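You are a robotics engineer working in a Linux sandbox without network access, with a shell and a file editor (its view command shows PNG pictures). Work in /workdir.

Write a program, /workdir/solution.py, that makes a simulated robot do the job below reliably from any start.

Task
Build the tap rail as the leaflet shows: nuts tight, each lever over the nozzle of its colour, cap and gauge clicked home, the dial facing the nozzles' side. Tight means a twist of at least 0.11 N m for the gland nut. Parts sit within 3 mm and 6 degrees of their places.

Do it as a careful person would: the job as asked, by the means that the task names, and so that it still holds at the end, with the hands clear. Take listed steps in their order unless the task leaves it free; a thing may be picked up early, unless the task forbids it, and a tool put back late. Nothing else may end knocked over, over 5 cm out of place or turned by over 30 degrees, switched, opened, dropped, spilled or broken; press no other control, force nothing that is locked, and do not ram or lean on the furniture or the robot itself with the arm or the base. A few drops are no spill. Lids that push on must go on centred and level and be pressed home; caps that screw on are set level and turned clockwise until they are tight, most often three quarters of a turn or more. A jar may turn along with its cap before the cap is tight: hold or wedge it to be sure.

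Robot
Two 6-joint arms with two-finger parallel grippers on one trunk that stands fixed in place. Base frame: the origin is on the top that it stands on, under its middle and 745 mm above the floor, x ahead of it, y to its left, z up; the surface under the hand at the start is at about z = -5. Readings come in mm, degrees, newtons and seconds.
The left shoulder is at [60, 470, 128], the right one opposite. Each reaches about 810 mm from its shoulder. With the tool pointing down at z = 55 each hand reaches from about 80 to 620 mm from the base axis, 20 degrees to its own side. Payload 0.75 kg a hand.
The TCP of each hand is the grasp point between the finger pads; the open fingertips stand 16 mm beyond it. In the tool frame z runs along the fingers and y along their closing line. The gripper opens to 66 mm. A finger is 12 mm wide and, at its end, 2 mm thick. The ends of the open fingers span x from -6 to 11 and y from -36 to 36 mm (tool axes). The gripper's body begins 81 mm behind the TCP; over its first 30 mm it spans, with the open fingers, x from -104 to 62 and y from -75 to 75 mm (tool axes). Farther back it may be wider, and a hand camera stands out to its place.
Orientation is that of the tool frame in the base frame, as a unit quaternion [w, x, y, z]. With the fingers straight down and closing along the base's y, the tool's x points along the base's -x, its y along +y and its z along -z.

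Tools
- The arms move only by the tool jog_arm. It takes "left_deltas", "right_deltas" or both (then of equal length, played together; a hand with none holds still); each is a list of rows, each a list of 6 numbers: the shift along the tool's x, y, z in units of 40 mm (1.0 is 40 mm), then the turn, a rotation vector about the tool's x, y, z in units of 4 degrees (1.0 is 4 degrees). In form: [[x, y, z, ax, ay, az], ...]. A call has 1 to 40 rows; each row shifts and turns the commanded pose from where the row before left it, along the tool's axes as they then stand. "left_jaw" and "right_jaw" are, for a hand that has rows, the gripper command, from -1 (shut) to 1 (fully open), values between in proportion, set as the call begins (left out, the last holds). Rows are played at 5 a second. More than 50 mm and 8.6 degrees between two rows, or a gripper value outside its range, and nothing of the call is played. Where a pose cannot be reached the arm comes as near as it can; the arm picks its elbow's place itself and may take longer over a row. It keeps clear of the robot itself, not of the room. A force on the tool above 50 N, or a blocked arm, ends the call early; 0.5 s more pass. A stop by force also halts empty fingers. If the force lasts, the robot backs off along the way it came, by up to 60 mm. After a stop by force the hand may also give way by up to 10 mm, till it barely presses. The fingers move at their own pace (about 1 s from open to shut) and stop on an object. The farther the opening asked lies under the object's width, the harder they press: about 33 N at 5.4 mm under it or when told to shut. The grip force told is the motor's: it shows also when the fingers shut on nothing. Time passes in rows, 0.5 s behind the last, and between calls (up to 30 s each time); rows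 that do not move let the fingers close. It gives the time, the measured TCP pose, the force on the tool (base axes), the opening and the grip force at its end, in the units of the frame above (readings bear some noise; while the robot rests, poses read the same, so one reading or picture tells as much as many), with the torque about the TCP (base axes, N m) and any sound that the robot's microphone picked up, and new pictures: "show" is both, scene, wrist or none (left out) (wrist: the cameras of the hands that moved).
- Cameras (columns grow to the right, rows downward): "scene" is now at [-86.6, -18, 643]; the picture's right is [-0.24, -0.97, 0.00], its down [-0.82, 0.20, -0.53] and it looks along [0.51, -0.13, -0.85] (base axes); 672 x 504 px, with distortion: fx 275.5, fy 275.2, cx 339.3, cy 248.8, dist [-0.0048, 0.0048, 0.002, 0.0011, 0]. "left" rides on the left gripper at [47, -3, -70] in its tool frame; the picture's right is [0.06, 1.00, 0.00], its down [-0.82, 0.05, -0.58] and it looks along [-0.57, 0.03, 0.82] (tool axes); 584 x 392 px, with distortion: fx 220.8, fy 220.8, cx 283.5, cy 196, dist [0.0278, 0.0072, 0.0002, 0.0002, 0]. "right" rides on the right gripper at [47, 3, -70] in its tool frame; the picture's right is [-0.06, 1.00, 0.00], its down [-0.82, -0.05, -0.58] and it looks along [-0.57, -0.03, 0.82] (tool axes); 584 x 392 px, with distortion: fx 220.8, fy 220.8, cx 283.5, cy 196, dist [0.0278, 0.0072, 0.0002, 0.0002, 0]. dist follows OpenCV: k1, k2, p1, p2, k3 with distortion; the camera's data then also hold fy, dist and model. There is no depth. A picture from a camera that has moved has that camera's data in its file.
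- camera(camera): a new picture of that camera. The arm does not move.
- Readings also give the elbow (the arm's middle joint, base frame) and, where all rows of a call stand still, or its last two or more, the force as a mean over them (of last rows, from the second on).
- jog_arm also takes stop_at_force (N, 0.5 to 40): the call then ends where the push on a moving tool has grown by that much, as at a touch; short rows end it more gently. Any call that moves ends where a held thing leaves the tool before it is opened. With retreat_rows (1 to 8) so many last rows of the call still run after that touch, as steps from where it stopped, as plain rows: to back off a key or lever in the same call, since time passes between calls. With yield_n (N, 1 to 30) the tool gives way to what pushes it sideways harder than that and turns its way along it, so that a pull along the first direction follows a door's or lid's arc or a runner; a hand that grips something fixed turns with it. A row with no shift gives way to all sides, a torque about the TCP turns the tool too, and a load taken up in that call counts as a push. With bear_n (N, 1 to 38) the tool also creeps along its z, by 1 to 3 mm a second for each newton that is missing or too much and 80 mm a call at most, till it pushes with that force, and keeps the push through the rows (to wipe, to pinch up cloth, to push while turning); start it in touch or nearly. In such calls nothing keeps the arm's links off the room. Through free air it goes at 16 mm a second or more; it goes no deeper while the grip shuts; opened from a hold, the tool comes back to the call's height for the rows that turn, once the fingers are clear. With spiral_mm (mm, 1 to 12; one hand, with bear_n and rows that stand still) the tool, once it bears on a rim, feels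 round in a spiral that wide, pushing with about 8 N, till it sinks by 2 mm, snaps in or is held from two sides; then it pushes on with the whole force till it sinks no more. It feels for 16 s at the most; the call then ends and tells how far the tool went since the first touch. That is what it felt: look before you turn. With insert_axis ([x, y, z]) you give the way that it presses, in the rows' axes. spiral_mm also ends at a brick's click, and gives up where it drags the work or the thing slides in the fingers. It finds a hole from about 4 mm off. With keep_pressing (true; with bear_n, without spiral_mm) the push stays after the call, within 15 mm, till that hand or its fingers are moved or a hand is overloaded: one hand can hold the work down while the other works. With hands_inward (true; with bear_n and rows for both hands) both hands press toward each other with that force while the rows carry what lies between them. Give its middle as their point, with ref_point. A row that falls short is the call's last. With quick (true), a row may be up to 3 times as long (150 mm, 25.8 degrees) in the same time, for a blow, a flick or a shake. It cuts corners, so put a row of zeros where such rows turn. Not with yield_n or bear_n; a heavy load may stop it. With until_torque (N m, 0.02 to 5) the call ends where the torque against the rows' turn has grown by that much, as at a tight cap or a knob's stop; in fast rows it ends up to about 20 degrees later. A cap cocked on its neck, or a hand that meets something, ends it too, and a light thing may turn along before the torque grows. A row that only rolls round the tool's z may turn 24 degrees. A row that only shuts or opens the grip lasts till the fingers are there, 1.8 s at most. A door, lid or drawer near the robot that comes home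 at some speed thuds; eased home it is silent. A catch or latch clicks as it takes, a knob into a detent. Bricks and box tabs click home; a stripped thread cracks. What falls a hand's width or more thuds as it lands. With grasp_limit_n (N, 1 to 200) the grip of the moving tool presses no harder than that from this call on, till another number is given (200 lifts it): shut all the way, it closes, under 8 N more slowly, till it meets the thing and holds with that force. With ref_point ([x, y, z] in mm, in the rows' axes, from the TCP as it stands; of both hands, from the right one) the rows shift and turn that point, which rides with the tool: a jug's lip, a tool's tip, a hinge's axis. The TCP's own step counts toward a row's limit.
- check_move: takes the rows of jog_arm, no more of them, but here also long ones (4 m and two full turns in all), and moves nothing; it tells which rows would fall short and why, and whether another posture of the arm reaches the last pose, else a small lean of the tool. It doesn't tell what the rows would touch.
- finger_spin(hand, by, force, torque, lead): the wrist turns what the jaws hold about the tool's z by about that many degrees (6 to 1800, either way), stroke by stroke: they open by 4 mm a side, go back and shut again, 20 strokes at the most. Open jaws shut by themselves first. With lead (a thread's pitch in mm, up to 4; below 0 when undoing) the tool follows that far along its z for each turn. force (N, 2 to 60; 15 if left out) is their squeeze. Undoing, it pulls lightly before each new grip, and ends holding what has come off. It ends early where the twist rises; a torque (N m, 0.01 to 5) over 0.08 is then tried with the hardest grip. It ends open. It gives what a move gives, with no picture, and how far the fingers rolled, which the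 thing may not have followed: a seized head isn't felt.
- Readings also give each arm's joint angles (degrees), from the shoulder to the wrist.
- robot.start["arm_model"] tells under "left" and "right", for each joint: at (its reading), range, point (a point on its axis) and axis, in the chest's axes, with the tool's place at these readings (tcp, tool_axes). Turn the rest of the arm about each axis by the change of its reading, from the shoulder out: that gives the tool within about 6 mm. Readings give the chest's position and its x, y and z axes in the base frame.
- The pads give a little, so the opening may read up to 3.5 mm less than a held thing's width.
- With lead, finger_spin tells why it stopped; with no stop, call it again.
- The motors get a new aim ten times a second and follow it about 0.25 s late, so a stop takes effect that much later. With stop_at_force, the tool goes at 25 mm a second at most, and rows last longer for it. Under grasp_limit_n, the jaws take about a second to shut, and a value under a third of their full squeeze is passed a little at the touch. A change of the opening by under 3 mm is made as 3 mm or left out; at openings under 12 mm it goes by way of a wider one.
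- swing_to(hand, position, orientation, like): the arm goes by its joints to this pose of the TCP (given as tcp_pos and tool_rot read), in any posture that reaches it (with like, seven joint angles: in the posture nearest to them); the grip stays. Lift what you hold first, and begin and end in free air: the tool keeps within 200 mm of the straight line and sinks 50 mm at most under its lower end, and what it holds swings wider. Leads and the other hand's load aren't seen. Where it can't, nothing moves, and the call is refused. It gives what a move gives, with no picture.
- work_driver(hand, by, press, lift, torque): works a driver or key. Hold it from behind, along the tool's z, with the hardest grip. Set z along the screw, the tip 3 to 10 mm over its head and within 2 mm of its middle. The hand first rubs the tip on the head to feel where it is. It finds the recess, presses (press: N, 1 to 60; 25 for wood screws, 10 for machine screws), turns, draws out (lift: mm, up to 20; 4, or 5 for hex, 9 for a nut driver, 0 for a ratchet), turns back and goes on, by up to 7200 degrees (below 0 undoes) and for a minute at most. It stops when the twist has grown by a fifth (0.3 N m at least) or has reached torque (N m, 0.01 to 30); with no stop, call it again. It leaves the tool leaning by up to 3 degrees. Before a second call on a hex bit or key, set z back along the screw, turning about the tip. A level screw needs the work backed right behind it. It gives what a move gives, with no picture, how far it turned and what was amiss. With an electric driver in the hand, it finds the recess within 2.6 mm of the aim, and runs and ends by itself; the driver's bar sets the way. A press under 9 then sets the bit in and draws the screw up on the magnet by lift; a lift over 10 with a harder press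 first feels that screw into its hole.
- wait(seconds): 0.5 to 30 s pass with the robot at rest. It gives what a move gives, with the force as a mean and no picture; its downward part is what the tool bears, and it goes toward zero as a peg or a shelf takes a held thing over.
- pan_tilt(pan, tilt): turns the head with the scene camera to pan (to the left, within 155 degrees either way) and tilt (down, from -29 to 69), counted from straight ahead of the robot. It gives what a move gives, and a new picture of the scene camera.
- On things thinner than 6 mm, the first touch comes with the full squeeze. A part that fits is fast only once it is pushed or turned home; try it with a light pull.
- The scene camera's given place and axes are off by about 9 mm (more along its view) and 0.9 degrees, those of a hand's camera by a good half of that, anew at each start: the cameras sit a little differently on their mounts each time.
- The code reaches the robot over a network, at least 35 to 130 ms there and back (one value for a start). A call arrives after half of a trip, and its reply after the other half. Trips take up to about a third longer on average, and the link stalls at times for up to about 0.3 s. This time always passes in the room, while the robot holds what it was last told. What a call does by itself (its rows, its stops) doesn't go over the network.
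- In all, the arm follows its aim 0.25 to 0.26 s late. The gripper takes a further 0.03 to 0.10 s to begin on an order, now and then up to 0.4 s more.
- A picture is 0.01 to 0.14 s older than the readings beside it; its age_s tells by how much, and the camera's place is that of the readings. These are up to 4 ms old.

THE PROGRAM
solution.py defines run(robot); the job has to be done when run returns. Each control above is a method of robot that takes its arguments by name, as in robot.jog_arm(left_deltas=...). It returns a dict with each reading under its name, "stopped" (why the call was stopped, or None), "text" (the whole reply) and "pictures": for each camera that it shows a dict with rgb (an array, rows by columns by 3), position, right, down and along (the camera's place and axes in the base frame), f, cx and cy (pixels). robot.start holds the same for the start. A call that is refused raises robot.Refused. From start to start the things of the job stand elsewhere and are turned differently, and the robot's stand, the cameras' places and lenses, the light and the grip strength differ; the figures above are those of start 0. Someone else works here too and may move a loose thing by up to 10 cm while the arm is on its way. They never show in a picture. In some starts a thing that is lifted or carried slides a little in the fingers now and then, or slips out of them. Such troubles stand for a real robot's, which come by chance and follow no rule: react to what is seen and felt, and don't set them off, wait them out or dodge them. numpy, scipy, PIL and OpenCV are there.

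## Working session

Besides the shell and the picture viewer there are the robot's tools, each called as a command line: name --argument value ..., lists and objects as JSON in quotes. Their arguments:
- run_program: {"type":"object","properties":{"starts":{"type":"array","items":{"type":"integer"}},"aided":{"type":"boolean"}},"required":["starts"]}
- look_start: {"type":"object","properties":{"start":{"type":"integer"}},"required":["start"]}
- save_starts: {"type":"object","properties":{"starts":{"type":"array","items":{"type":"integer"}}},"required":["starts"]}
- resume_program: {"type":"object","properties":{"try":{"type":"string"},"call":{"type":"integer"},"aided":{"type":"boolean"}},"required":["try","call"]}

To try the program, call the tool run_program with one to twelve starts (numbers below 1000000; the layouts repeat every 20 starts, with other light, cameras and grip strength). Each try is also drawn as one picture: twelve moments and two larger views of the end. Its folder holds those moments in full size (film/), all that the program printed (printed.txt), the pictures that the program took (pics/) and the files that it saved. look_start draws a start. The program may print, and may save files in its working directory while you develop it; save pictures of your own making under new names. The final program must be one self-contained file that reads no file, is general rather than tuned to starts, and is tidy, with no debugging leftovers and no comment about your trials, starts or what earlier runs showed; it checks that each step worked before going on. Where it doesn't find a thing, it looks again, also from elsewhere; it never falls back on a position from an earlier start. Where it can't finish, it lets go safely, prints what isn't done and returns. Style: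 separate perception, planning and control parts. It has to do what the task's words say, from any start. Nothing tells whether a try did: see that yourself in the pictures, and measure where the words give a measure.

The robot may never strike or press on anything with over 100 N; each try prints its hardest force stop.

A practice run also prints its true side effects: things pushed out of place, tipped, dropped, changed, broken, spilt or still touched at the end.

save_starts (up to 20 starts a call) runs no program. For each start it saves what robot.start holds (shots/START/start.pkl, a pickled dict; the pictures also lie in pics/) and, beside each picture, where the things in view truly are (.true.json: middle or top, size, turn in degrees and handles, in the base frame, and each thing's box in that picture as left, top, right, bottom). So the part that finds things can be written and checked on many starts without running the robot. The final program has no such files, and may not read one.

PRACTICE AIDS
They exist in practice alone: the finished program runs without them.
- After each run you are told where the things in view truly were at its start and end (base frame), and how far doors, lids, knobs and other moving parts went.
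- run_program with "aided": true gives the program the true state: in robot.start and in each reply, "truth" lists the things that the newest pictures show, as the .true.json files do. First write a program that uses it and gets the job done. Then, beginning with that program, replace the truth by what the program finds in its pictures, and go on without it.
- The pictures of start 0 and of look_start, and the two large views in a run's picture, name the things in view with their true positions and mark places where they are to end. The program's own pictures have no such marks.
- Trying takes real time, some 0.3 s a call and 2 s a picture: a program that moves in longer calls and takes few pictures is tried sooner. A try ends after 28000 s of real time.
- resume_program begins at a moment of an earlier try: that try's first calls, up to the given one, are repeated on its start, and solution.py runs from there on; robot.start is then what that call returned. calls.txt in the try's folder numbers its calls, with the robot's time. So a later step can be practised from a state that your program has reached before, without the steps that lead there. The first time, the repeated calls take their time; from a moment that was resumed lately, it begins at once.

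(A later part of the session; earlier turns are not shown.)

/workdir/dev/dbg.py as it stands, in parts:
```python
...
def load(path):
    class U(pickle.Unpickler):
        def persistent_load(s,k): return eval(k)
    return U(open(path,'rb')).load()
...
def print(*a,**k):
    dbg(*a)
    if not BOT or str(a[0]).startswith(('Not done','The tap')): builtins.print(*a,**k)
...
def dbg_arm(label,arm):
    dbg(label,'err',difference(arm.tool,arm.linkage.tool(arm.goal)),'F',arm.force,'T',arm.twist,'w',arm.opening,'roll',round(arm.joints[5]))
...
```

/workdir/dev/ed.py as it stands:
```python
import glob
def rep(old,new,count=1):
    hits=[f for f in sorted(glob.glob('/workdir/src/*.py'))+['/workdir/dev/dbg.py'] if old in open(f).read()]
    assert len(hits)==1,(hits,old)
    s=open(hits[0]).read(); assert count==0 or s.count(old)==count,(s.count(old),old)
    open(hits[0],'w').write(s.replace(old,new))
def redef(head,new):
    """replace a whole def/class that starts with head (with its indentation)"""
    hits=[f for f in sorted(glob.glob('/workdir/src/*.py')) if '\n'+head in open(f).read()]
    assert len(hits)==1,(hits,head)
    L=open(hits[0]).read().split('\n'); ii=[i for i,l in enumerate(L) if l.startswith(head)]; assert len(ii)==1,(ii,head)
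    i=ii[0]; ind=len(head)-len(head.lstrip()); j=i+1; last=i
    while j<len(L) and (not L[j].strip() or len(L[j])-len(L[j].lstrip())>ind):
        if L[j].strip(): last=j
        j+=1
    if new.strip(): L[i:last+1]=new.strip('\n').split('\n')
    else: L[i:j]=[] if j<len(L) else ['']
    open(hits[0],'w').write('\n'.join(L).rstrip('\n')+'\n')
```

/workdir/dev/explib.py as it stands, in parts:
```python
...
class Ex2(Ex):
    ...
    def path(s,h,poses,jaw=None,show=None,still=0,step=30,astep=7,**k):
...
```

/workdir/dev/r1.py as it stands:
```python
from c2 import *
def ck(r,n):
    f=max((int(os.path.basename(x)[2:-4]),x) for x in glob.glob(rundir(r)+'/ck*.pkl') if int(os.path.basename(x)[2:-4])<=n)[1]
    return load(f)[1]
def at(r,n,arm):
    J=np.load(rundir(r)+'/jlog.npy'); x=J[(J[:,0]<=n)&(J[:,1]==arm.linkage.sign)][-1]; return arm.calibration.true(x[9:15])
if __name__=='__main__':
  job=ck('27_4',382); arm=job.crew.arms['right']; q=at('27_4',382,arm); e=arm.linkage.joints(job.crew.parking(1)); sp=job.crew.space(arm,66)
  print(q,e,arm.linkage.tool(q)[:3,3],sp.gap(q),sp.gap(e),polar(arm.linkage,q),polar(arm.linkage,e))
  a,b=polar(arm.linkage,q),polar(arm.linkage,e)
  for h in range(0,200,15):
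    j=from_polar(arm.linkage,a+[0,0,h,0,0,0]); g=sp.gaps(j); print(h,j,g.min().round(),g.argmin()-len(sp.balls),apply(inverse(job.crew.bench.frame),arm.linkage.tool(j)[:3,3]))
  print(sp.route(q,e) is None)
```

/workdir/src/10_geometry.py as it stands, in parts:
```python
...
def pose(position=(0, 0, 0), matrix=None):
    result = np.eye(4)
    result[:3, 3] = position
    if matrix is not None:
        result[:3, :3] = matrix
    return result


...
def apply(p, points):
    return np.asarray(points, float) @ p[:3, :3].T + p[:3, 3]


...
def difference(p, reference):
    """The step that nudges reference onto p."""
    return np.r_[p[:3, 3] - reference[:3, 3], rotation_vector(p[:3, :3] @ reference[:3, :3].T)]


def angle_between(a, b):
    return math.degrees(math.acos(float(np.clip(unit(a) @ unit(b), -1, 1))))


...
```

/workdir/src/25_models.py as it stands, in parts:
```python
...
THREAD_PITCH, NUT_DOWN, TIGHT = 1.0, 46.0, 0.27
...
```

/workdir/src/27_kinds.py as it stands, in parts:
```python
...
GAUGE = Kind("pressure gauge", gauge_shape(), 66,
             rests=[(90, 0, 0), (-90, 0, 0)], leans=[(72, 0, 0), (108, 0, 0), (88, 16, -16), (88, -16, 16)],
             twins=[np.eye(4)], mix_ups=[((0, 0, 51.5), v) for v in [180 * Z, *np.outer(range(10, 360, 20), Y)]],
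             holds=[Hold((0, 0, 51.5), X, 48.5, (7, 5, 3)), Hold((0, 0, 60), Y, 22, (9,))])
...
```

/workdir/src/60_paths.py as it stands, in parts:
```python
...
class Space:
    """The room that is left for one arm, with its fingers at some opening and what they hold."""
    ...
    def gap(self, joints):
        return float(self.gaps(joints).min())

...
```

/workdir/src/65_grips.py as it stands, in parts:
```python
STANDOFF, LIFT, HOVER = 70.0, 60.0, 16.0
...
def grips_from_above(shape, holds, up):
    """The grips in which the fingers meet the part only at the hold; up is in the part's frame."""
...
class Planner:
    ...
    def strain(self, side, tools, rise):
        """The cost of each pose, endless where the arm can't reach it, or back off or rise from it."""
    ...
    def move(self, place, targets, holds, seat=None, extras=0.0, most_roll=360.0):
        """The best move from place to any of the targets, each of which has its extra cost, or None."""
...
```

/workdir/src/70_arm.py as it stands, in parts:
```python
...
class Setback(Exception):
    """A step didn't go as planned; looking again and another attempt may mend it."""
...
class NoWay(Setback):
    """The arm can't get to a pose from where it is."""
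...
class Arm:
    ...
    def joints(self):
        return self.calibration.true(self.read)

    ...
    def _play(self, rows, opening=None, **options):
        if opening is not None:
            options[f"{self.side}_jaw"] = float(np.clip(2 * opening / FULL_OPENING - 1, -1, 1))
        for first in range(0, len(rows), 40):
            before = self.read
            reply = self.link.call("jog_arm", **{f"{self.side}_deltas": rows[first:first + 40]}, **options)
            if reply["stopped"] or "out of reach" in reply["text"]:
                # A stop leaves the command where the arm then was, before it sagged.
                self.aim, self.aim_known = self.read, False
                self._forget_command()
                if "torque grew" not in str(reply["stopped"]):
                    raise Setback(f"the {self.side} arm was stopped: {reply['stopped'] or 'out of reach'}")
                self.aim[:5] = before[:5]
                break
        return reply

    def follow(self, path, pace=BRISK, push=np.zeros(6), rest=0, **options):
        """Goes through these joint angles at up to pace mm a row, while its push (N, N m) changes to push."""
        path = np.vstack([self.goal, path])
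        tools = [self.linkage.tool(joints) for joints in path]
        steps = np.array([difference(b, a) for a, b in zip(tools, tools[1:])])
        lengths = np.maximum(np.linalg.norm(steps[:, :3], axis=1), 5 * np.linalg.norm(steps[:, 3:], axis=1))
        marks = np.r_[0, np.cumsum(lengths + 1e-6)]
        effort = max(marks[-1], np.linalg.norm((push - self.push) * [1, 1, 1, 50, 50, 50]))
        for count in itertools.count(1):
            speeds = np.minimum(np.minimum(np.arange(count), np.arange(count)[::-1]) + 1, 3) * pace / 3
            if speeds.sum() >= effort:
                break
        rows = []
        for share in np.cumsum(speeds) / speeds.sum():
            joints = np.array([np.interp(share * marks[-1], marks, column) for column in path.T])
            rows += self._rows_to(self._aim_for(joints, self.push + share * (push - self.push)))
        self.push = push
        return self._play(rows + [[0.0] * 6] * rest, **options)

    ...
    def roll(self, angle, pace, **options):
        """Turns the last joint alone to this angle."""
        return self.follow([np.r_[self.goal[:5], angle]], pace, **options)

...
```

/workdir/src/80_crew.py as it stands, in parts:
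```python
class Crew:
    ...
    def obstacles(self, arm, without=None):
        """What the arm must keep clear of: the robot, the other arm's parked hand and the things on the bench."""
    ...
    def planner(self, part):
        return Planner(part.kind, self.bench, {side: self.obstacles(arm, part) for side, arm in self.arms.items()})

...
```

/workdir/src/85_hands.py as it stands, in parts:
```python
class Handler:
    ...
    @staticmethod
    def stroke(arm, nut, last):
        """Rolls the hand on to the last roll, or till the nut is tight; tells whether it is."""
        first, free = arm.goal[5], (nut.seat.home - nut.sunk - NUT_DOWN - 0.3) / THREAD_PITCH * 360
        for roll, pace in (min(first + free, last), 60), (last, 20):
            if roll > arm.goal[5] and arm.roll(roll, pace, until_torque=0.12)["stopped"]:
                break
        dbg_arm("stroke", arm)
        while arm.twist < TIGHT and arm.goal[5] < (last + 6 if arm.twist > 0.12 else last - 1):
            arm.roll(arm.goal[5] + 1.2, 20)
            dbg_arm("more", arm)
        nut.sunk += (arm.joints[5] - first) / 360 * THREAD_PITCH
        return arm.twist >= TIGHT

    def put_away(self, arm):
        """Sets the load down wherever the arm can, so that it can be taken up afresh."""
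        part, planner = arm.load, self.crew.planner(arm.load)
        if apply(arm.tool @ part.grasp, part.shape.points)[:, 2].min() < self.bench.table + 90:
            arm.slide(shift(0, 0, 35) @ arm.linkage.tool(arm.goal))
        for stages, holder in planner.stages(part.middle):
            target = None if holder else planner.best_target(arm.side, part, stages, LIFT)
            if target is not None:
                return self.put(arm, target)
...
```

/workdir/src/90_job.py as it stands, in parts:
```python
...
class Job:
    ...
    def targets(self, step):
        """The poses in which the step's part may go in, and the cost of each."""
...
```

```bash
cd /workdir/runs; awk '$1>=297 && $1<=333' 030_start15/log.txt | grep -v "low " | cut -c1-150; sed -n '326,336p' 030_start15/calls.txt | cut -c1-250; python - <<'EOF'
import numpy as np
np.set_printoptions(suppress=True,linewidth=200,precision=2)
J=np.load('/workdir/runs/030_start15/jlog.npy')
for x in J[(J[:,0]>=300)&(J[:,0]<=334)]: print(int(x[0]),int(x[2]),'aim-read',x[3:9]-x[9:15],'roll',round(x[14]),'way',x[15:21],'F',x[33:36])
EOF
```

```text
298 base s 0.68 839 [-0.1 -0.0 -0.6 -0.2 0.4 -0.2]
303 stroke err [-0.4 -1.0 -0.7 -0.3 0.3 0.2] F [0.2 -0.7 -7.1] T 0.07 w 34.60 roll 160
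313 stroke err [-0.1 -0.0 -1.3 -0.1 0.0 0.1] F [1.9 4.3 -8.1] T -0.03 w 34.60 roll 160
323 stroke err [-0.7 -0.0 -0.7 -0.1 0.2 0.3] F [-0.2 0.3 -10.1] T 0.05 w 34.80 roll 160
332   ! jog_arm stopped in row 9 (right hand): the torque grew by the amount asked; the commanded pose is now the measured one
332 stroke err [0.0 0.0 0.0 0.0 0.0 0.0] F [0.3 1.6 4.3] T -0.07 w 35.10 roll -19
333 more err [0.0 0.0 0.2 -0.0 -0.2 1.2] F [0.9 0.7 -9.0] T 0.02 w 35.10 roll -19
326 781.0 s jog_arm
327 781.8 s jog_arm
328 782.5 s jog_arm
329 784.5 s jog_arm
330 785.3 s jog_arm
331 786.4 s jog_arm
332 788.7 s jog_arm
333 789.5 s jog_arm
334 790.2 s jog_arm
335 791.0 s jog_arm
336 791.8 s jog_arm
300 4 aim-read [ 0.07 -0.4   0.05 -0.01 -0.07 -0.03] roll -163 way [ 0.92  1.    1.   -0.1  -1.    0.09] F [1.9 1.3 2.4]
301 6 aim-read [ 0.04 -0.39  0.01  0.07  0.06 -0.2 ] roll -163 way [ 0.92  1.    1.   -0.1  -1.    0.09] F [2.5 2.7 9.2]
302 1 aim-read [ 0.01 -1.22 -0.49  0.   -0.02  0.01] roll -163 way [0. 0. 0. 0. 0. 0.] F [3.7 4.1 3.3]
303 20 aim-read [ 0.08 -1.34 -0.45 -0.13 -0.37  0.54] roll 157 way [0. 0. 0. 0. 0. 1.] F [ 0.2 -0.7 -7.1]
304 1 aim-read [ 0.   -1.21 -0.52  0.   -0.    0.  ] roll 157 way [0. 0. 0. 0. 0. 0.] F [ 1.3 -0.4 -7.3]
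305 3 aim-read [ 0.   -1.21 -0.52  0.   -0.    0.  ] roll 157 way [0. 0. 0. 0. 0. 0.] F [ 1.2  0.5 -0.4]
306 24 aim-read [ 0.03 -1.22 -0.41 -0.02  0.13 -0.39] roll -163 way [ 0.  0.  0.  0.  0. -1.] F [2.1 3.5 0.1]
307 1 aim-read [ 0.03 -1.99 -0.04  0.01  0.01 -0.19] roll -163 way [ 0.12 -1.    1.   -0.23 -1.   -1.  ] F [ 4.9  7.4 -0.8]
308 1 aim-read [ 0.03 -1.75 -0.32  0.12  0.64 -0.23] roll -163 way [ 0.12 -1.    1.    0.14  0.69 -1.  ] F [ 4.8  6.7 -0.9]
309 1 aim-read [ 0.05 -0.5  -0.35  0.09  0.25 -0.31] roll -163 way [ 0.12  0.14  1.    0.48  0.55 -1.  ] F [ 0.3 -0.4  0.8]
310 1 aim-read [ 0.01 -0.17 -0.27  0.03 -0.06  0.18] roll -163 way [ 0.12  1.    1.    0.5  -1.   -1.  ] F [0.4 0.2 2.4]
311 6 aim-read [ 0.09 -0.2  -0.3   0.13 -0.07  0.11] roll -163 way [ 0.12  1.    1.    0.5  -1.   -1.  ] F [-0.8 -1.3  0.6]
312 1 aim-read [ 0.01 -1.22 -0.5  -0.   -0.01  0.01] roll -163 way [0. 0. 0. 0. 0. 0.] F [ 0.1  1.4 -1.8]
313 20 aim-read [-0.01 -1.34 -0.57  0.01  0.11  0.28] roll 157 way [0. 0. 0. 0. 0. 1.] F [ 1.9  4.3 -8.1]
314 1 aim-read [-0.   -1.21 -0.52  0.    0.   -0.16] roll 157 way [0. 0. 0. 0. 0. 0.] F [ 2.8  3.4 -3.3]
315 3 aim-read [ 0.01 -1.22 -0.51  0.   -0.   -0.15] roll 157 way [0. 0. 0. 0. 0. 0.] F [ 3.2  4.6 -1. ]
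316 24 aim-read [-0.01 -1.15 -0.33  0.2  -0.32 -0.34] roll -163 way [ 0.  0.  0.  0.  0. -1.] F [-1.2 -2.3 -0.6]
317 1 aim-read [ 0.15 -2.13 -0.23  0.08 -0.59  0.06] roll -163 way [ 0.42 -1.   -1.   -0.27  1.   -1.  ] F [-0.6 -0.8 -2.7]
318 1 aim-read [ 0.14 -0.17 -0.23  0.09 -0.15  0.42] roll -163 way [ 0.42  0.93 -1.    1.    1.   -0.82] F [-0.8 -0.5  1.8]
319 1 aim-read [ 0.13 -0.17 -0.25 -0.04  0.24  0.46] roll -163 way [ 0.42  1.   -1.    0.69  1.    0.84] F [-0.2 -0.5  1.2]
320 1 aim-read [ 0.14 -0.24 -0.33 -0.23  0.35  0.29] roll -163 way [ 0.42  1.   -1.    0.09  1.    0.26] F [-1.4 -1.2  1.8]
321 6 aim-read [ 0.15 -0.33 -0.16  0.17 -0.    0.03] roll -163 way [ 0.42  1.   -1.    0.09  1.    0.26] F [-1.2 -1.9  1.8]
322 1 aim-read [ 0.   -1.21 -0.51  0.   -0.02 -0.  ] roll -163 way [0. 0. 0. 0. 0. 0.] F [1.9 2.5 1.6]
323 20 aim-read [-0.02 -1.31 -0.51 -0.14 -0.1   0.46] roll 157 way [0. 0. 0. 0. 0. 1.] F [ -0.2   0.3 -10.1]
324 1 aim-read [-0.   -1.22 -0.52  0.    0.   -0.16] roll 157 way [0. 0. 0. 0. 0. 0.] F [ 1.   1.3 -9.9]
325 3 aim-read [-0.   -1.22 -0.52  0.    0.   -0.16] roll 157 way [0. 0. 0. 0. 0. 0.] F [ 0.2  1.6 -0.2]
326 24 aim-read [ 0.02 -1.15 -0.41  0.06 -0.09 -0.45] roll -163 way [ 0.  0.  0.  0.  0. -1.] F [0.9 2.  0.6]
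327 1 aim-read [ 0.12 -2.11  0.46  0.14 -0.35 -0.22] roll -163 way [ 0.58 -1.    1.   -0.62 -1.   -1.  ] F [ 4.6  7.  -0.9]
328 1 aim-read [ 0.07 -0.37  0.05  0.43  0.23 -0.46] roll -163 way [ 0.58  0.62  1.    1.    1.   -1.  ] F [1.5 0.7 1.6]
329 6 aim-read [ 0.21 -0.37 -0.09  0.27  0.19 -0.01] roll -163 way [ 0.58  0.62  1.    1.    1.   -1.  ] F [0.9 2.7 3.7]
330 1 aim-read [ 0.   -1.2  -0.51  0.   -0.02 -0.  ] roll -163 way [0. 0. 0. 0. 0. 0.] F [0.5 1.7 1.4]
331 3 aim-read [ 0.03 -1.18 -0.56 -0.03  0.03  0.55] roll -151 way [0. 0. 0. 0. 0. 1.] F [-0.3 -1.7 -5.6]
332 16 aim-read [-0.26 -0.04  0.01  0.08 -0.07  0.  ] roll -22 way [0. 0. 0. 0. 0. 0.] F [0.3 1.6 4.3]
333 1 aim-read [-0.06 -1.15 -0.58  0.16  0.08  1.25] roll -22 way [0. 0. 0. 0. 0. 1.] F [ 0.9  0.7 -9. ]
334 1 aim-read [-0.01 -1.18 -0.53  0.02 -0.    1.18] roll -21 way [0. 0. 0. 0. 0. 1.] F [ 1.7  2.7 -9.8]
```

```bash
cd /workdir/dev && cat > e4.py <<'EOF'
from ed import *
rep('''        steps = np.array([difference(b, a) for a, b in zip(tools, tools[1:])])
        lengths = np.maximum(np.linalg.norm(steps[:, :3], axis=1), 5 * np.linalg.norm(steps[:, 3:], axis=1))
''','''        shifts, turns = np.linalg.norm([difference(b, a).reshape(2, 3) for a, b in zip(tools, tools[1:])], axis=2).T
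        lengths = np.maximum(shifts, 5 * np.maximum(turns, np.abs(np.diff(path[:, 5]))))
''')
redef('    def stroke(','''
    def stroke(arm, nut, last):
        """Bears on the nut and rolls the hand on to the last roll, or till the nut is tight; tells whether it is."""
        first, free = arm.goal[5], (nut.seat.home - nut.sunk - NUT_DOWN - 0.3) / THREAD_PITCH * 360
        bearing, twists, tight = np.r_[-8 * Z, 0, 0, 0], [], False
        arm.roll(first, 20, push=bearing)
        arm.roll(np.clip(first + free, first, last), 100, push=bearing, until_torque=0.12)
        dbg_arm("stroke", arm)
        while not tight and arm.goal[5] < (last + 6 if arm.twist > 0.12 else last - 1):
            if len(twists) >= 4 and np.mean(twists[-3:]) < 0.065:
                twists.clear()
                arm.roll(last, 14, push=bearing, until_torque=0.05)
                dbg_arm("stroke slow", arm)
            else:
                arm.roll(arm.goal[5] + 1.2, 20, push=bearing)
                twists.append(arm.twist)
                tight = arm.twist >= TIGHT or sum(twists[-4:]) >= 4 * 0.8 * TIGHT
                dbg_arm("more", arm)
        nut.sunk += (arm.joints[5] - first) / 360 * THREAD_PITCH
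        return tight
''')
rep('''                if "torque grew" not in str(reply["stopped"]):
                    raise Setback(f"the {self.side} arm was stopped: {reply['stopped'] or 'out of reach'}")
''','''                if not reply["stopped"]:
                    raise NoWay(f"a pose is out of the {self.side} arm's reach")
                if "torque grew" not in reply["stopped"]:
                    raise Setback(reply["stopped"])
''')
EOF
PYTHONPATH=. python3 e4.py; cat > g1.py <<'EOF'
from r1 import *
job=ck('30_19',636); b=job.crew.bench
g=[p for p in b.parts if p.kind is GAUGE][0]; print(g.pose,b.boards['right'].pose[:3,3],apply(b.boards['right'].pose,(0,60.5,0)))
pl=job.crew.planner(g); step=job.steps[-1]; T,E=job.targets(step)
for stages,holder in pl.stages(g.pose[:3,3]):
    t=time.time(); m=pl.move(g.pose,stages,GAUGE.holds,holder,0.); print(len(stages),m and (m.side,m.cost,m.target[:3,3]),time.time()-t)
grips=grips_from_above(GAUGE.shape,GAUGE.holds,g.pose[2,:3])
for gr in grips:
    tool=g.pose@gr.tools[0]; sp=Space(pl.linkages['right'],pl.obstacles['right'],56.5)
    print(round(angle_between(tool[:3,2],-Z)),pl.strain('right',tool[None],LIFT),pl.linkages['right'].joints(tool).round(),[round(sp.gap(pl.linkages['right'].joints(g.pose@t))) for t in gr.tools])
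EOF
python g1.py
```

```text
[[  -0.24    0.01    0.97  412.86]
 [   0.97   -0.      0.24 -331.75]
 [   0.      1.     -0.01    9.64]
 [   0.      0.      0.      1.  ]] [ 392.71 -290.89  -10.55] [ 452.68 -282.9   -10.55]
36 None 0.10875940322875977
120 None 0.10681557655334473
120 None 0.08030819892883301
60 [inf] [  25.   17.  142. -165.   39.  174.] [-6, -6, -7]
55 [inf] [  25.   14.  140. -162.   30.  171.] [-6, -6, -7]
50 [inf] [  24.   13.  138. -158.   21.  166.] [-7, -6, -7]
45 [inf] [  24.   12.  135. -147.   12.  154.] [-7, -6, -7]
40 [inf] [  23.   11.  131. -107.    6.  114.] [-7, -6, -7]
35 [inf] [ 23.  11. 128. -37.   8.  44.] [-7, -6, -7]
30 [3.59] [ 22.  12. 124. -16.  15.  23.] [-7, -6, -7]
25 [1.03] [ 22.  13. 120.  -8.  23.  15.] [-7, -7, -7]
20 [0.62] [ 22.  15. 116.  -5.  30.  12.] [-7, -7, -7]
15 [0.35] [ 21.  17. 111.  -3.  37.   9.] [-7, -7, -7]
10 [0.15] [ 21.  19. 107.  -2.  45.   8.] [-7, -6, -7]
5 [0.04] [ 21.  22. 102.  -1.  52.   7.] [-7, -6, -7]
0 [0.] [20. 24. 97.  0. 59.  6.] [-7, -6, -7]
5 [0.05] [20. 27. 92.  1. 66.  6.] [-7, -6, -7]
10 [0.17] [20. 31. 87.  1. 73.  5.] [-7, -6, -7]
15 [0.37] [20. 34. 82.  2. 79.  5.] [-7, -6, -7]
20 [0.66] [19. 38. 76.  2. 86.  5.] [-7, -6, -7]
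25 [1.02] [19. 42. 71.  2. 93.  5.] [-12, -12, -12]
30 [2.96] [ 19.  46.  65.   3. 100.   5.] [-23, -24, -24]
35 [inf] [ 19.  50.  58.   3. 107.   5.] [-30, -30, -30]
40 [inf] [ 19.  55.  52.   4. 114.   5.] [-30, -31, -31]
45 [inf] [ 19.  60.  44.   4. 121.   5.] [-31, -31, -31]
50 [inf] [ 19.  66.  35.   5. 129.   6.] [-31, -31, -31]
55 [inf] [ 19.  70.  29.   6. 136.   7.] [-30, -30, -30]
0 [inf] [  20.   23.   99.    0.   58. -174.] [-7, -6, -7]
5 [inf] [  21.   21.  104.   -1.   51. -173.] [-7, -6, -7]
10 [inf] [  21.   18.  108.   -2.   44. -172.] [-7, -6, -7]
15 [inf] [  21.   16.  113.   -3.   37. -170.] [-7, -6, -7]
20 [inf] [  22.   14.  117.   -5.   29. -168.] [-7, -7, -7]
25 [3.43] [  22.   13.  121.   -9.   22. -164.] [-7, -6, -7]
30 [inf] [  23.   12.  125.  -17.   14. -156.] [-7, -6, -7]
35 [inf] [  23.   11.  129.  -43.    7. -130.] [-7, -6, -7]
40 [inf] [  23.   11.  132. -116.    7.  -56.] [-7, -6, -7]
45 [inf] [  24.   12.  136. -149.   14.  -23.] [-7, -6, -7]
50 [inf] [  24.   13.  138. -159.   22.  -13.] [-7, -6, -7]
55 [inf] [  25.   15.  141. -163.   31.   -8.] [-22, -21, -20]
60 [inf] [  25.   18.  143. -165.   41.   -6.] [-27, -26, -25]
55 [inf] [  19.   69.   29.    6.  136. -173.] [-24, -23, -23]
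50 [inf] [  19.   64.   38.    5.  128. -174.] [-10, -11, -11]
45 [inf] [  19.   58.   47.    4.  120. -175.] [-7, -6, -7]
40 [inf] [  19.   53.   54.    4.  113. -175.] [-7, -6, -7]
35 [inf] [  19.   49.   60.    3.  106. -175.] [-7, -6, -7]
30 [inf] [  19.   44.   67.    3.   99. -175.] [-7, -6, -7]
25 [inf] [  19.   40.   72.    2.   92. -175.] [-7, -5, -7]
20 [inf] [  20.   37.   78.    2.   86. -175.] [-7, -5, -7]
15 [inf] [  20.   33.   83.    2.   79. -175.] [-7, -5, -7]
10 [inf] [  20.   30.   89.    1.   72. -175.] [-7, -5, -7]
5 [inf] [  20.   26.   94.    1.   65. -174.] [-7, -6, -7]
```

```bash
cd /workdir/runs; awk '$1>=590 && $1<=665' 030_start15/log.txt | cut -c1-170 | head -70; cd ../dev; cat nv.py;  python nv.py 30_15 '590<n<640' 400 4
```

```text
590 inspect blanking cap q 0.94 88 [-0.0 0.2 -0.2 0.6 -0.8 0.0] yaw-51 tilt1 T[-1.8 2.0 3.1] yaw99 tilt0
590 sits blanking cap [-0.2 0.2 -0.2 0.9 0.2 -0.5]
590 ===== pressure gauge, clicked home real 1214 cpu 144 sim 1202.9
590 MOVE pressure gauge [397.5 -218.2 8.6] right hold (0 0 51.50) tilts 55 35 open 64.50 to [436.1 -296.2 -1.3] seat cost 8.49 cpu 144
591 locate pressure gauge q 0.82 208 [3.2 -7.4 3.1 0.8 -1.0 -0.5] yaw-6 tilt91 T[-0.3 4.0 2.3] yaw-5 tilt90
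592 locate pressure gauge q 0.85 225 [-5.5 2.0 -1.3 -1.0 0.6 5.0] yaw-1 tilt90 T[1.9 2.2 3.0] yaw-5 tilt90
596 reached err [-0.4 -0.2 0.6 0.9 0.5 -0.0] F [-4.4 0.0 1.5] T -0.11 w 64.20 roll -137
598 in hand pressure gauge q 0.77 204 [1.0 -0.0 -1.2 0.2 0.2 -0.2] yaw-1 tilt89 T[0.7 4.9 2.8] yaw-5 tilt90
599 in hand pressure gauge q 0.76 199 [-2.0 0.3 1.2 -0.1 -1.8 0.1] yaw83 tilt2 T[0.2 5.5 4.6] yaw84 tilt6
600 in hand pressure gauge q 0.72 181 [0.2 0.2 0.1 -0.2 0.2 0.3] yaw83 tilt1 T[0.7 6.1 4.8] yaw84 tilt6
601    low 20 [-0.4 -0.0 17.9] Fz 2
602    low 17 [-0.2 0.8 14.9] Fz 2
603    low 17 [-0.3 0.6 14.7] Fz 1
604    low 17 [-0.1 -0.2 14.3] Fz 2
605    low 14 [0.7 -0.6 13.1] Fz 5
606    low 11 [1.2 -0.2 13.0] Fz 11
606 hop 0 13.04
607 in hand pressure gauge q 0.68 164 [0.2 0.0 0.3 -0.2 0.2 0.3] yaw83 tilt0 T[0.8 6.1 3.9] yaw84 tilt6
608    low 19 [-1.0 0.6 17.1] Fz -6
609    low 19 [0.2 1.2 17.9] Fz -4
610    low 19 [1.0 0.4 18.4] Fz -3
611    low 16 [1.1 0.7 13.6] Fz 2
612    low 16 [0.7 0.4 13.1] Fz 3
613    low 13 [0.8 0.3 13.0] Fz 10
614    low 10 [0.9 0.5 13.0] Fz 10
614 hop 1 12.96
616    low 19 [-0.5 0.3 17.4] Fz -3
617    low 19 [0.4 0.5 18.2] Fz -5
618    low 16 [0.7 -0.3 14.8] Fz 2
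619    low 16 [-1.3 -0.8 12.7] Fz 1
620    low 13 [0.0 -0.5 12.9] Fz 7
621    low 10 [1.7 0.2 12.9] Fz 10
621 hop 2 12.91
623    low 19 [0.1 -1.0 17.3] Fz -5
624    low 19 [-0.3 1.5 18.1] Fz -4
625    low 16 [0.9 2.2 15.1] Fz 2
626    low 16 [-1.2 -0.1 13.2] Fz 1
627    low 16 [-1.6 -0.7 13.0] Fz 0
628    low 13 [1.4 0.3 13.1] Fz 6
629    low 10 [1.9 0.4 13.0] Fz 9
629 hop 3 13.02
630 in hand pressure gauge q 0.68 164 [-0.0 0.0 -0.0 -0.0 -0.0 0.0] yaw83 tilt1 T[0.3 5.9 4.0] yaw85 tilt5
631    low 16 [-0.8 1.3 14.1] Fz -0
632    low 16 [0.2 1.7 14.3] Fz 0
633    low 16 [0.1 -1.6 14.7] Fz -0
634    low 16 [0.4 -0.7 14.6] Fz 1
635    low 16 [0.8 0.9 14.5] Fz -0
636    low 13 [1.3 1.7 13.1] Fz 5
637    low 10 [1.4 1.8 13.0] Fz 10
638    low 7 [1.3 1.6 13.0] Fz 10
638 hop 4 13.01
640    low 19 [-2.2 0.9 18.3] Fz -4
641    low 16 [0.1 0.0 14.2] Fz 0
642    low 13 [0.1 -0.7 12.7] Fz 8
643    low 10 [0.1 -0.7 12.7] Fz 7
644    low 7 [1.5 0.0 12.7] Fz 13
644 hop 5 12.74
646    low 16 [1.3 1.6 15.3] Fz 2
647    low 16 [-0.3 -0.6 13.3] Fz -0
648    low 16 [-0.8 -0.9 13.1] Fz -1
649    low 16 [-0.2 -0.7 13.4] Fz -0
650    low 16 [0.6 0.3 13.7] Fz 0
651    low 13 [0.3 -0.0 12.9] Fz 9
652    low 10 [1.0 0.4 12.8] Fz 6
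653    low 7 [1.3 0.5 12.7] Fz 14
653 hop 6 12.74
655    low 16 [1.2 0.8 16.2] Fz 2
656    low 16 [0.2 1.3 15.5] Fz 0
657    low 16 [-1.8 -1.2 13.1] Fz -0
658    low 16 [0.1 -1.2 13.3] Fz -1
from c2 import *
# nv.py run 'expr on n,label,name' [size cols pad]
a=sys.argv; size=eval(a[3]) if len(a)>3 else 330; cols=int(a[4]) if len(a)>4 else 4; pad=int(a[5]) if len(a)>5 else 15
ims=[]
for r in a[1].split(','):
  for N in notes(r,lambda n,label,part:eval(a[2],dict(n=n,label=label,name=part.kind.name if part else ''))):
    ims.append((f'{N.n} {N.label}',overlay(N.shape,N.view,N.pose,size=size,pad=pad) if size>5 else overlay(N.shape,N.view,N.pose,scale=size,pad=1000)))
sheet(ims[:24],'/workdir/v.png',min(cols,len(ims)))
```

View /workdir/v.png

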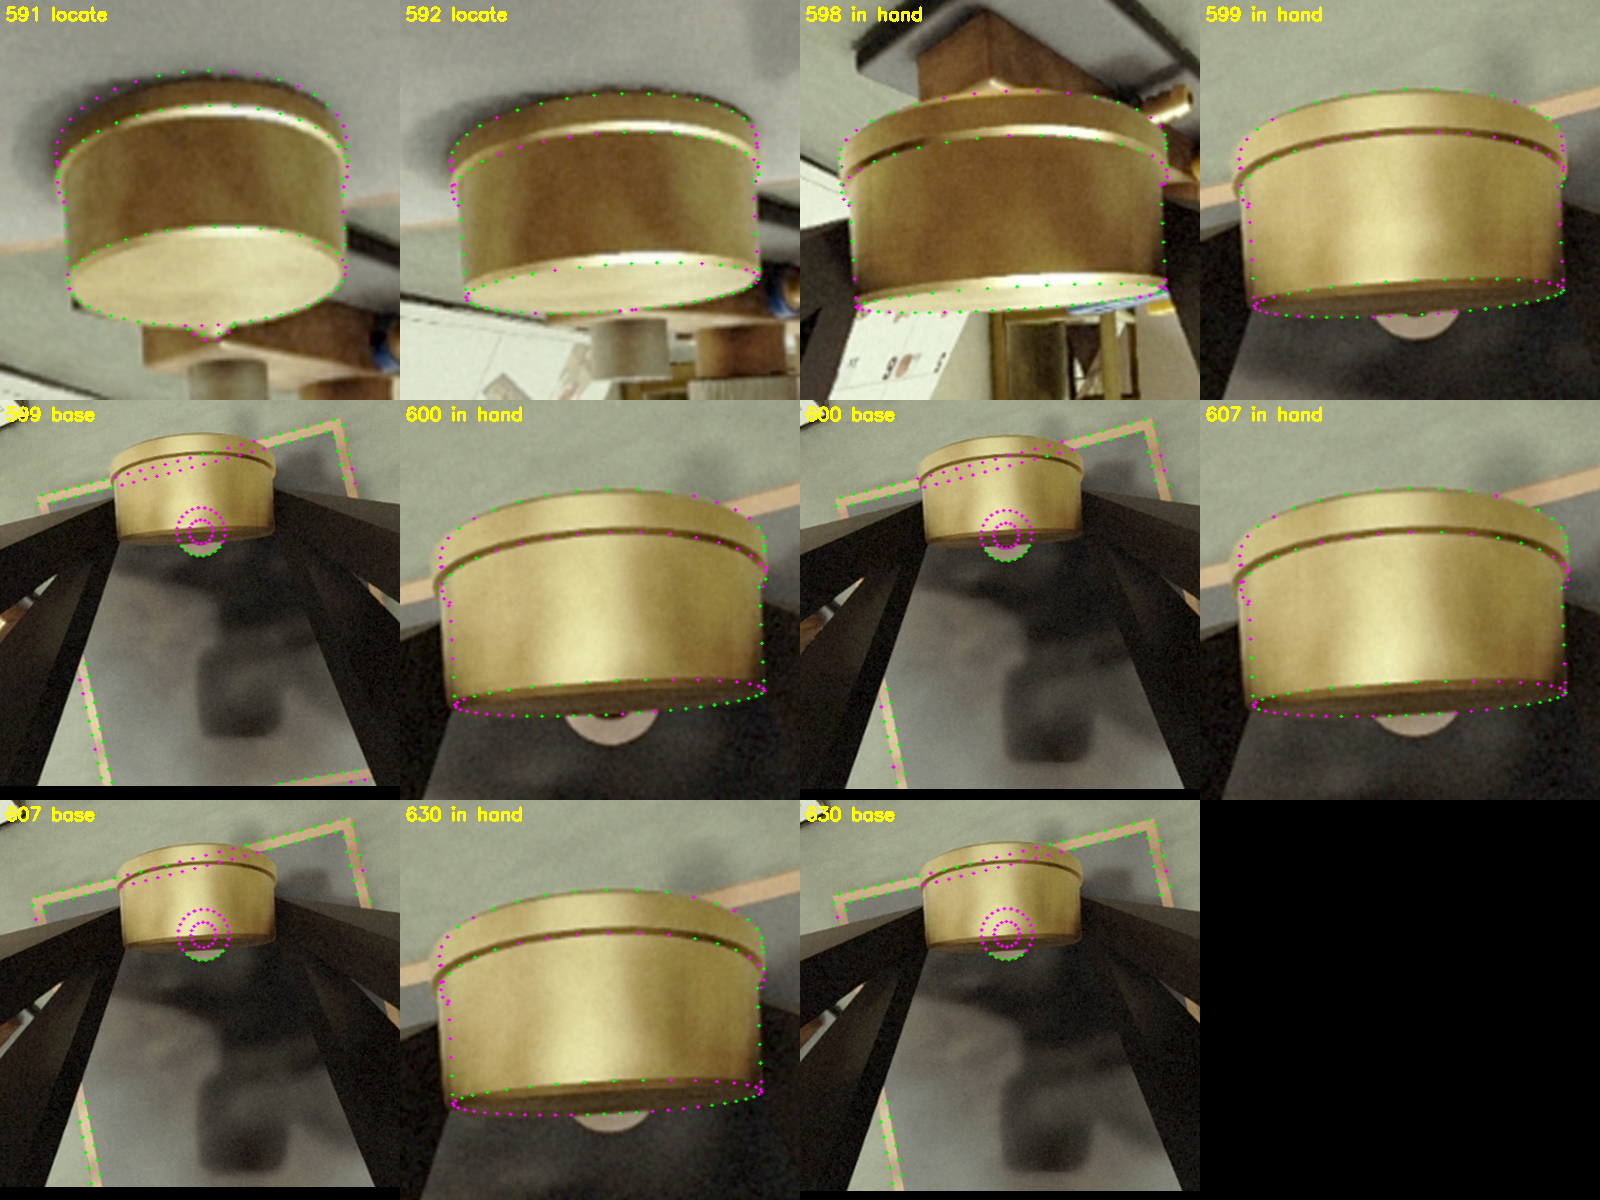

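```bash
cd /workdir/runs; awk '$1>=95 && $1<=160' 030_start17/log.txt | grep -v "low " | cut -c1-170 | head -70; awk '$1>=513 && $1<=700' 030_start17/log.txt | grep -v "low \|press [0-9]" | cut -c1-170 | head -70; cd ../dev;  python nv.py 30_17 '95<n<112 or 535<n<560' 320 5
```

```text
95 inspect taper plug q 0.82 73 [-0.2 -0.1 0.8 0.4 0.3 -177.7] yaw165 tilt1 T[-7.5 -2.3 -1.0] yaw-13 tilt0
95 sits taper plug [-0.2 0.1 0.0 0.4 0.4 2.4]
95 ===== plug of the blue tap real 458 cpu 107 sim 299.3
95 MOVE taper plug [407.7 222.8 -0.2] left hold (0 0 36) tilts 16 80 open 28 to [204.5 29.0 20.5] seat cost 21.11 cpu 110
96 locate taper plug q 0.64 93 [0.3 1.3 0.3 29.9 0.6 2.6] yaw-94 tilt87 T[-9.8 -1.6 -0.7] yaw79 tilt87
97 locate taper plug q 0.66 111 [-0.2 -0.5 0.8 -0.0 0.0 -0.2] yaw-94 tilt87 T[-9.6 -1.0 -1.4] yaw79 tilt87
100 reached err [-0.2 -0.2 -0.4 0.3 -0.0 -0.1] F [0.9 -0.3 2.5] T -0.05 w 27.70 roll -15
102 in hand taper plug q 0.64 100 [-0.2 0.3 -0.2 11.7 0.4 2.1] yaw-98 tilt87 T[-9.6 -0.1 -0.3] yaw79 tilt87
103 in hand taper plug q 0.75 132 [1.1 -0.1 -0.9 1.3 0.6 0.2] yaw-169 tilt1 T[-10.4 -3.3 0.1] yaw10 tilt1
103 base s 0.53 534 [1.5 3.1 -1.5 1.1 -0.0 0.2]
104 in hand taper plug q 0.74 132 [0.0 -0.1 -0.1 -1.1 0.1 -0.2] yaw-166 tilt1 T[-10.2 -3.7 0.5] yaw11 tilt0
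104 base s 0.55 482 [-8.7 2.3 -0.7 0.7 -0.0 1.2]
109 hop 0 24.32
110 in hand taper plug q 0.80 149 [0.1 -0.1 -0.5 1.2 0.5 -0.0] yaw-167 tilt2 T[-10.0 -4.1 0.0] yaw11 tilt2
110 base s 0.42 475 [-4.2 0.5 -0.8 -0.2 0.6 0.4]
116 hop 1 23.80
121 hop 2 23.88
126 hop 3 24.00
127 in hand taper plug q 0.80 150 [-0.1 0.1 0.2 0.1 -0.1 0.1] yaw-166 tilt0 T[-10.2 -3.6 -0.2] yaw13 tilt2
127 base s 0.51 600 [11.2 -2.4 -1.2 0.6 0.3 -1.2]
132 hop 4 24.18
140 hop 5 24.06
145 hop 6 23.97
151 hop 7 23.57
152 in hand taper plug q 0.71 134 [0.0 -0.1 -3.5 6.4 3.4 0.8] yaw-173 tilt5 T[-8.5 -3.6 0.1] yaw8 tilt6
152 base s 0.59 538 [4.1 -1.0 -1.4 0.2 -0.0 0.0]
152 plug of the blue tap: the taper plug can't go in as it is held
152 SETBACK take_aim < insert < set_in < bring < advance < do
155 in hand taper plug q 0.80 159 [-0.4 -0.1 -0.7 -4.2 3.9 -0.5] yaw-169 tilt9 T[-12.2 -3.9 -0.9] yaw3 tilt7
513 inspect blue lever q 0.81 295 [-0.2 0.2 -1.1 1.3 1.9 0.2] yaw163 tilt6 T[-8.8 -3.8 0.6] yaw164 tilt5
513 sits blue lever [0.3 0.5 -0.2 5.9 -0.4 0.8]
513 ===== blanking cap, clicked home real 1049 cpu 129 sim 971.2
513 MOVE blanking cap [112.4 257.9 1.8] left hold (0 0 9) tilts 2 10 open 38.20 to [382.7 -27.8 25.5] seat cost 0.26 cpu 129
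515 locate blanking cap q 0.68 79 [0.4 1.8 -1.1 -2.7 -1.6 -3.0] yaw-4 tilt5 T[-8.5 -3.9 -1.2] yaw-75 tilt0
516 locate blanking cap q 0.63 78 [1.1 2.6 -2.0 -0.5 -0.3 -0.7] yaw-4 tilt4 T[-9.5 -6.6 0.7] yaw-75 tilt0
519 reached err [0.1 0.4 0.8 0.1 0.1 -0.3] F [-0.6 -0.5 3.0] T -0.02 w 38.20 roll -3
521 in hand blanking cap q 0.55 56 [-3.7 0.1 5.5 0.1 -0.6 0.2] yaw-4 tilt5 T[-10.5 -0.4 2.8] yaw-75 tilt0
522   ! jog_arm heard: thud | stopped in row 7 (left hand): the held thing left the tool; the commanded pose is now the measured one
522 blanking cap, clicked home: the left arm was stopped: stopped in row 7 (left hand): the held thing left the tool; the commanded pose is now the measured one
523 blanking cap, clicked home: the blanking cap slipped out of the fingers
523 SETBACK lose < check_grip < free_hand < advance < do
530 identify [78.7 230.1 -8.5] ((tap 0.16 -78) (gla 0.11 -121) (red 0.05 -158) (bla 0.54 102) (pre -0.07 -414))
530 found blanking cap q 0.54 102 [72.2 225.3 1.7] yaw159 tilt90 T[-7.5 -3.1 0.3] yaw-119 tilt90
530 MOVE blanking cap [75.0 232.7 1.7] left hold (0 0 9) tilts 0 0 open 38.20 to [200.7 -79.8 2.5] table cost 16.92 cpu 137
531 locate blanking cap q 0.50 38 [1.0 2.1 0.0 0.0 -0.0 5.3] yaw165 tilt90 T[-7.7 -5.4 0.2] yaw-119 tilt90
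532 locate blanking cap q 0.41 25 [0.3 2.4 0.0 0.0 -0.0 -0.6] yaw164 tilt90 T[-8.2 -7.8 0.2] yaw-119 tilt90
532 blanking cap, clicked home: the blanking cap is no longer where it was
532 SETBACK lose < locate < reach < grasp < pick < bring < advance < do
538 identify [66.7 229.2 -8.5] ((tap 0.14 -72) (gla 0.14 -75) (red -0.01 -114) (bla 0.69 153) (pre -0.03 -336))
538 found blanking cap q 0.69 153 [68.0 239.4 -1.6] yaw61 tilt90 T[-8.2 -3.8 3.6] yaw-119 tilt90
538 MOVE blanking cap [74.9 235.5 -1.6] left hold (0 0 9) tilts 40 50 open 38.20 to [382.7 -27.8 25.5] seat cost 11.58 cpu 143
539 locate blanking cap q 0.66 58 [-3.6 1.4 -0.1 -0.0 -0.0 -0.9] yaw60 tilt90 T[-4.5 -5.1 3.7] yaw-119 tilt90
540 locate blanking cap q 0.78 97 [1.0 -0.3 0.4 0.0 0.1 0.2] yaw60 tilt90 T[-5.5 -4.8 3.3] yaw-119 tilt90
543 reached err [0.3 -0.1 -0.4 0.1 0.5 -0.2] F [0.6 -1.0 3.1] T -0.10 w 38.20 roll -22
545 in hand blanking cap q 0.71 68 [-0.5 0.3 -0.1 -0.1 0.5 -0.2] yaw60 tilt90 T[-7.2 -4.1 4.2] yaw-119 tilt90
546 in hand blanking cap q 0.73 69 [0.3 0.1 0.3 0.3 1.4 0.4] yaw-19 tilt1 T[-7.2 4.4 1.5] yaw-147 tilt0
546 base s 0.68 1075 [0.3 -0.7 0.2 0.2 -0.1 0.7]
547 in hand blanking cap q 0.75 72 [-0.1 0.2 0.2 -0.0 0.2 0.0] yaw-17 tilt1 T[-7.9 4.8 0.7] yaw-146 tilt1
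547 base s 0.66 1079 [0.2 0.2 0.5 0.1 -0.0 -0.0]
554 hop 0 9.09
555 in hand blanking cap q 0.71 66 [-0.1 0.0 0.3 0.0 0.4 0.1] yaw-17 tilt0 T[-7.1 4.9 1.0] yaw-146 tilt2
555 base s 0.64 1082 [-0.2 -0.3 0.1 0.0 -0.0 0.1]
563 hop 1 9.58
569 hop 2 9.29
575 hop 3 9.38
576 in hand blanking cap q 0.79 78 [-0.6 0.3 0.7 -0.0 -0.6 0.1] yaw-17 tilt2 T[-7.9 6.1 0.6] yaw-146 tilt3
576 base s 0.63 1104 [0.1 0.1 0.5 0.1 -0.0 -0.1]
585 hop 4 10.04
596 hop 5 10.04
606 hop 6 9.96
616 hop 7 9.95
617 in hand blanking cap q 0.70 75 [1.6 -0.3 -2.0 -1.8 -5.8 -1.2] yaw-15 tilt7 T[-8.2 2.9 0.4] yaw-150 tilt4
617 base s 0.66 1066 [-0.2 -0.3 0.3 -0.1 -0.0 0.2]
625 hop 8 10.22
634 hop 9 10.10
642 hop 10 10.28
652 hop 11 10.32
653 in hand blanking cap q 0.81 85 [-0.2 -0.3 0.0 1.1 -0.6 0.4] yaw-18 tilt1 T[-7.6 2.7 0.4] yaw-153 tilt2
653 base s 0.66 1064 [-0.2 -0.0 0.3 0.1 -0.1 -0.1]
662 hop 12 10.52
674 hop 13 -0.56
677 base s 0.64 1340 [-0.6 -0.3 0.3 -0.2 -0.1 -0.7]
677 inspect blanking cap q 0.75 72 [1.5 3.4 -1.5 -1.3 -1.2 179.9] yaw162 tilt0 T[-8.2 0.5 1.7] yaw-152 tilt0
677 sits blanking cap [-0.2 0.2 -1.6 -0.4 0.1 -0.1]
679 locate blanking cap q 0.72 68 [0.1 0.4 1.1 -0.4 -0.4 -0.2] yaw162 tilt1 T[-8.2 -0.9 0.6] yaw-152 tilt0
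680 base s 0.69 1215 [0.2 0.2 0.9 -0.1 -0.0 -0.1]
680 locate blanking cap q 0.87 101 [-0.0 0.1 0.1 0.2 -0.1 -0.1] yaw162 tilt1 T[-8.2 -1.0 0.5] yaw-152 tilt0
683 reached err [-0.7 0.5 1.1 -0.9 -0.8 0.1] F [0.6 0.3 1.6] T -0.03 w 0.00 roll -10
688   ! jog_arm heard: snap
693 inspect blanking cap q 0.78 68 [0.2 -0.2 0.1 0.1 0.1 -0.6] yaw161 tilt1 T[-7.4 -0.6 -0.6] yaw-152 tilt0
693 sits blanking cap [-0.3 -0.2 -0.3 -0.4 0.5 -0.9]
693 ===== pressure gauge, clicked home real 1313 cpu 145 sim 1222.4
693 MOVE pressure gauge [312.5 -349.2 13.7] right hold (0 0 51.50) tilts 54 35 open 64.50 to [153.4 44.4 21.5] seat cost 9.24 cpu 145
694 locate pressure gauge q 0.06 -101 [-9.9 -7.9 -0.6 -0.1 0.1 -8.0] yaw-110 tilt89 T[34.6 11.0 0.5] yaw-99 tilt90
694 pressure gauge, clicked home: the pressure gauge is no longer where it was
694 SETBACK lose < locate < reach < grasp < pick < bring < advance < do
699 identify [366.7 -344.7 -8.5] ((tap 0.21 -45) (gla 0.17 -59) (yel 0.08 -1) (bla 0.17 -58) (pre 0.56 260))
699 found pressure gauge q 0.56 260 [388.2 -349.6 12.8] yaw-101 tilt90 T[-1.6 -0.5 -0.2] yaw-99 tilt90
699 pressure gauge, clicked home: the pressure gauge can't be taken as it seems to lie
```

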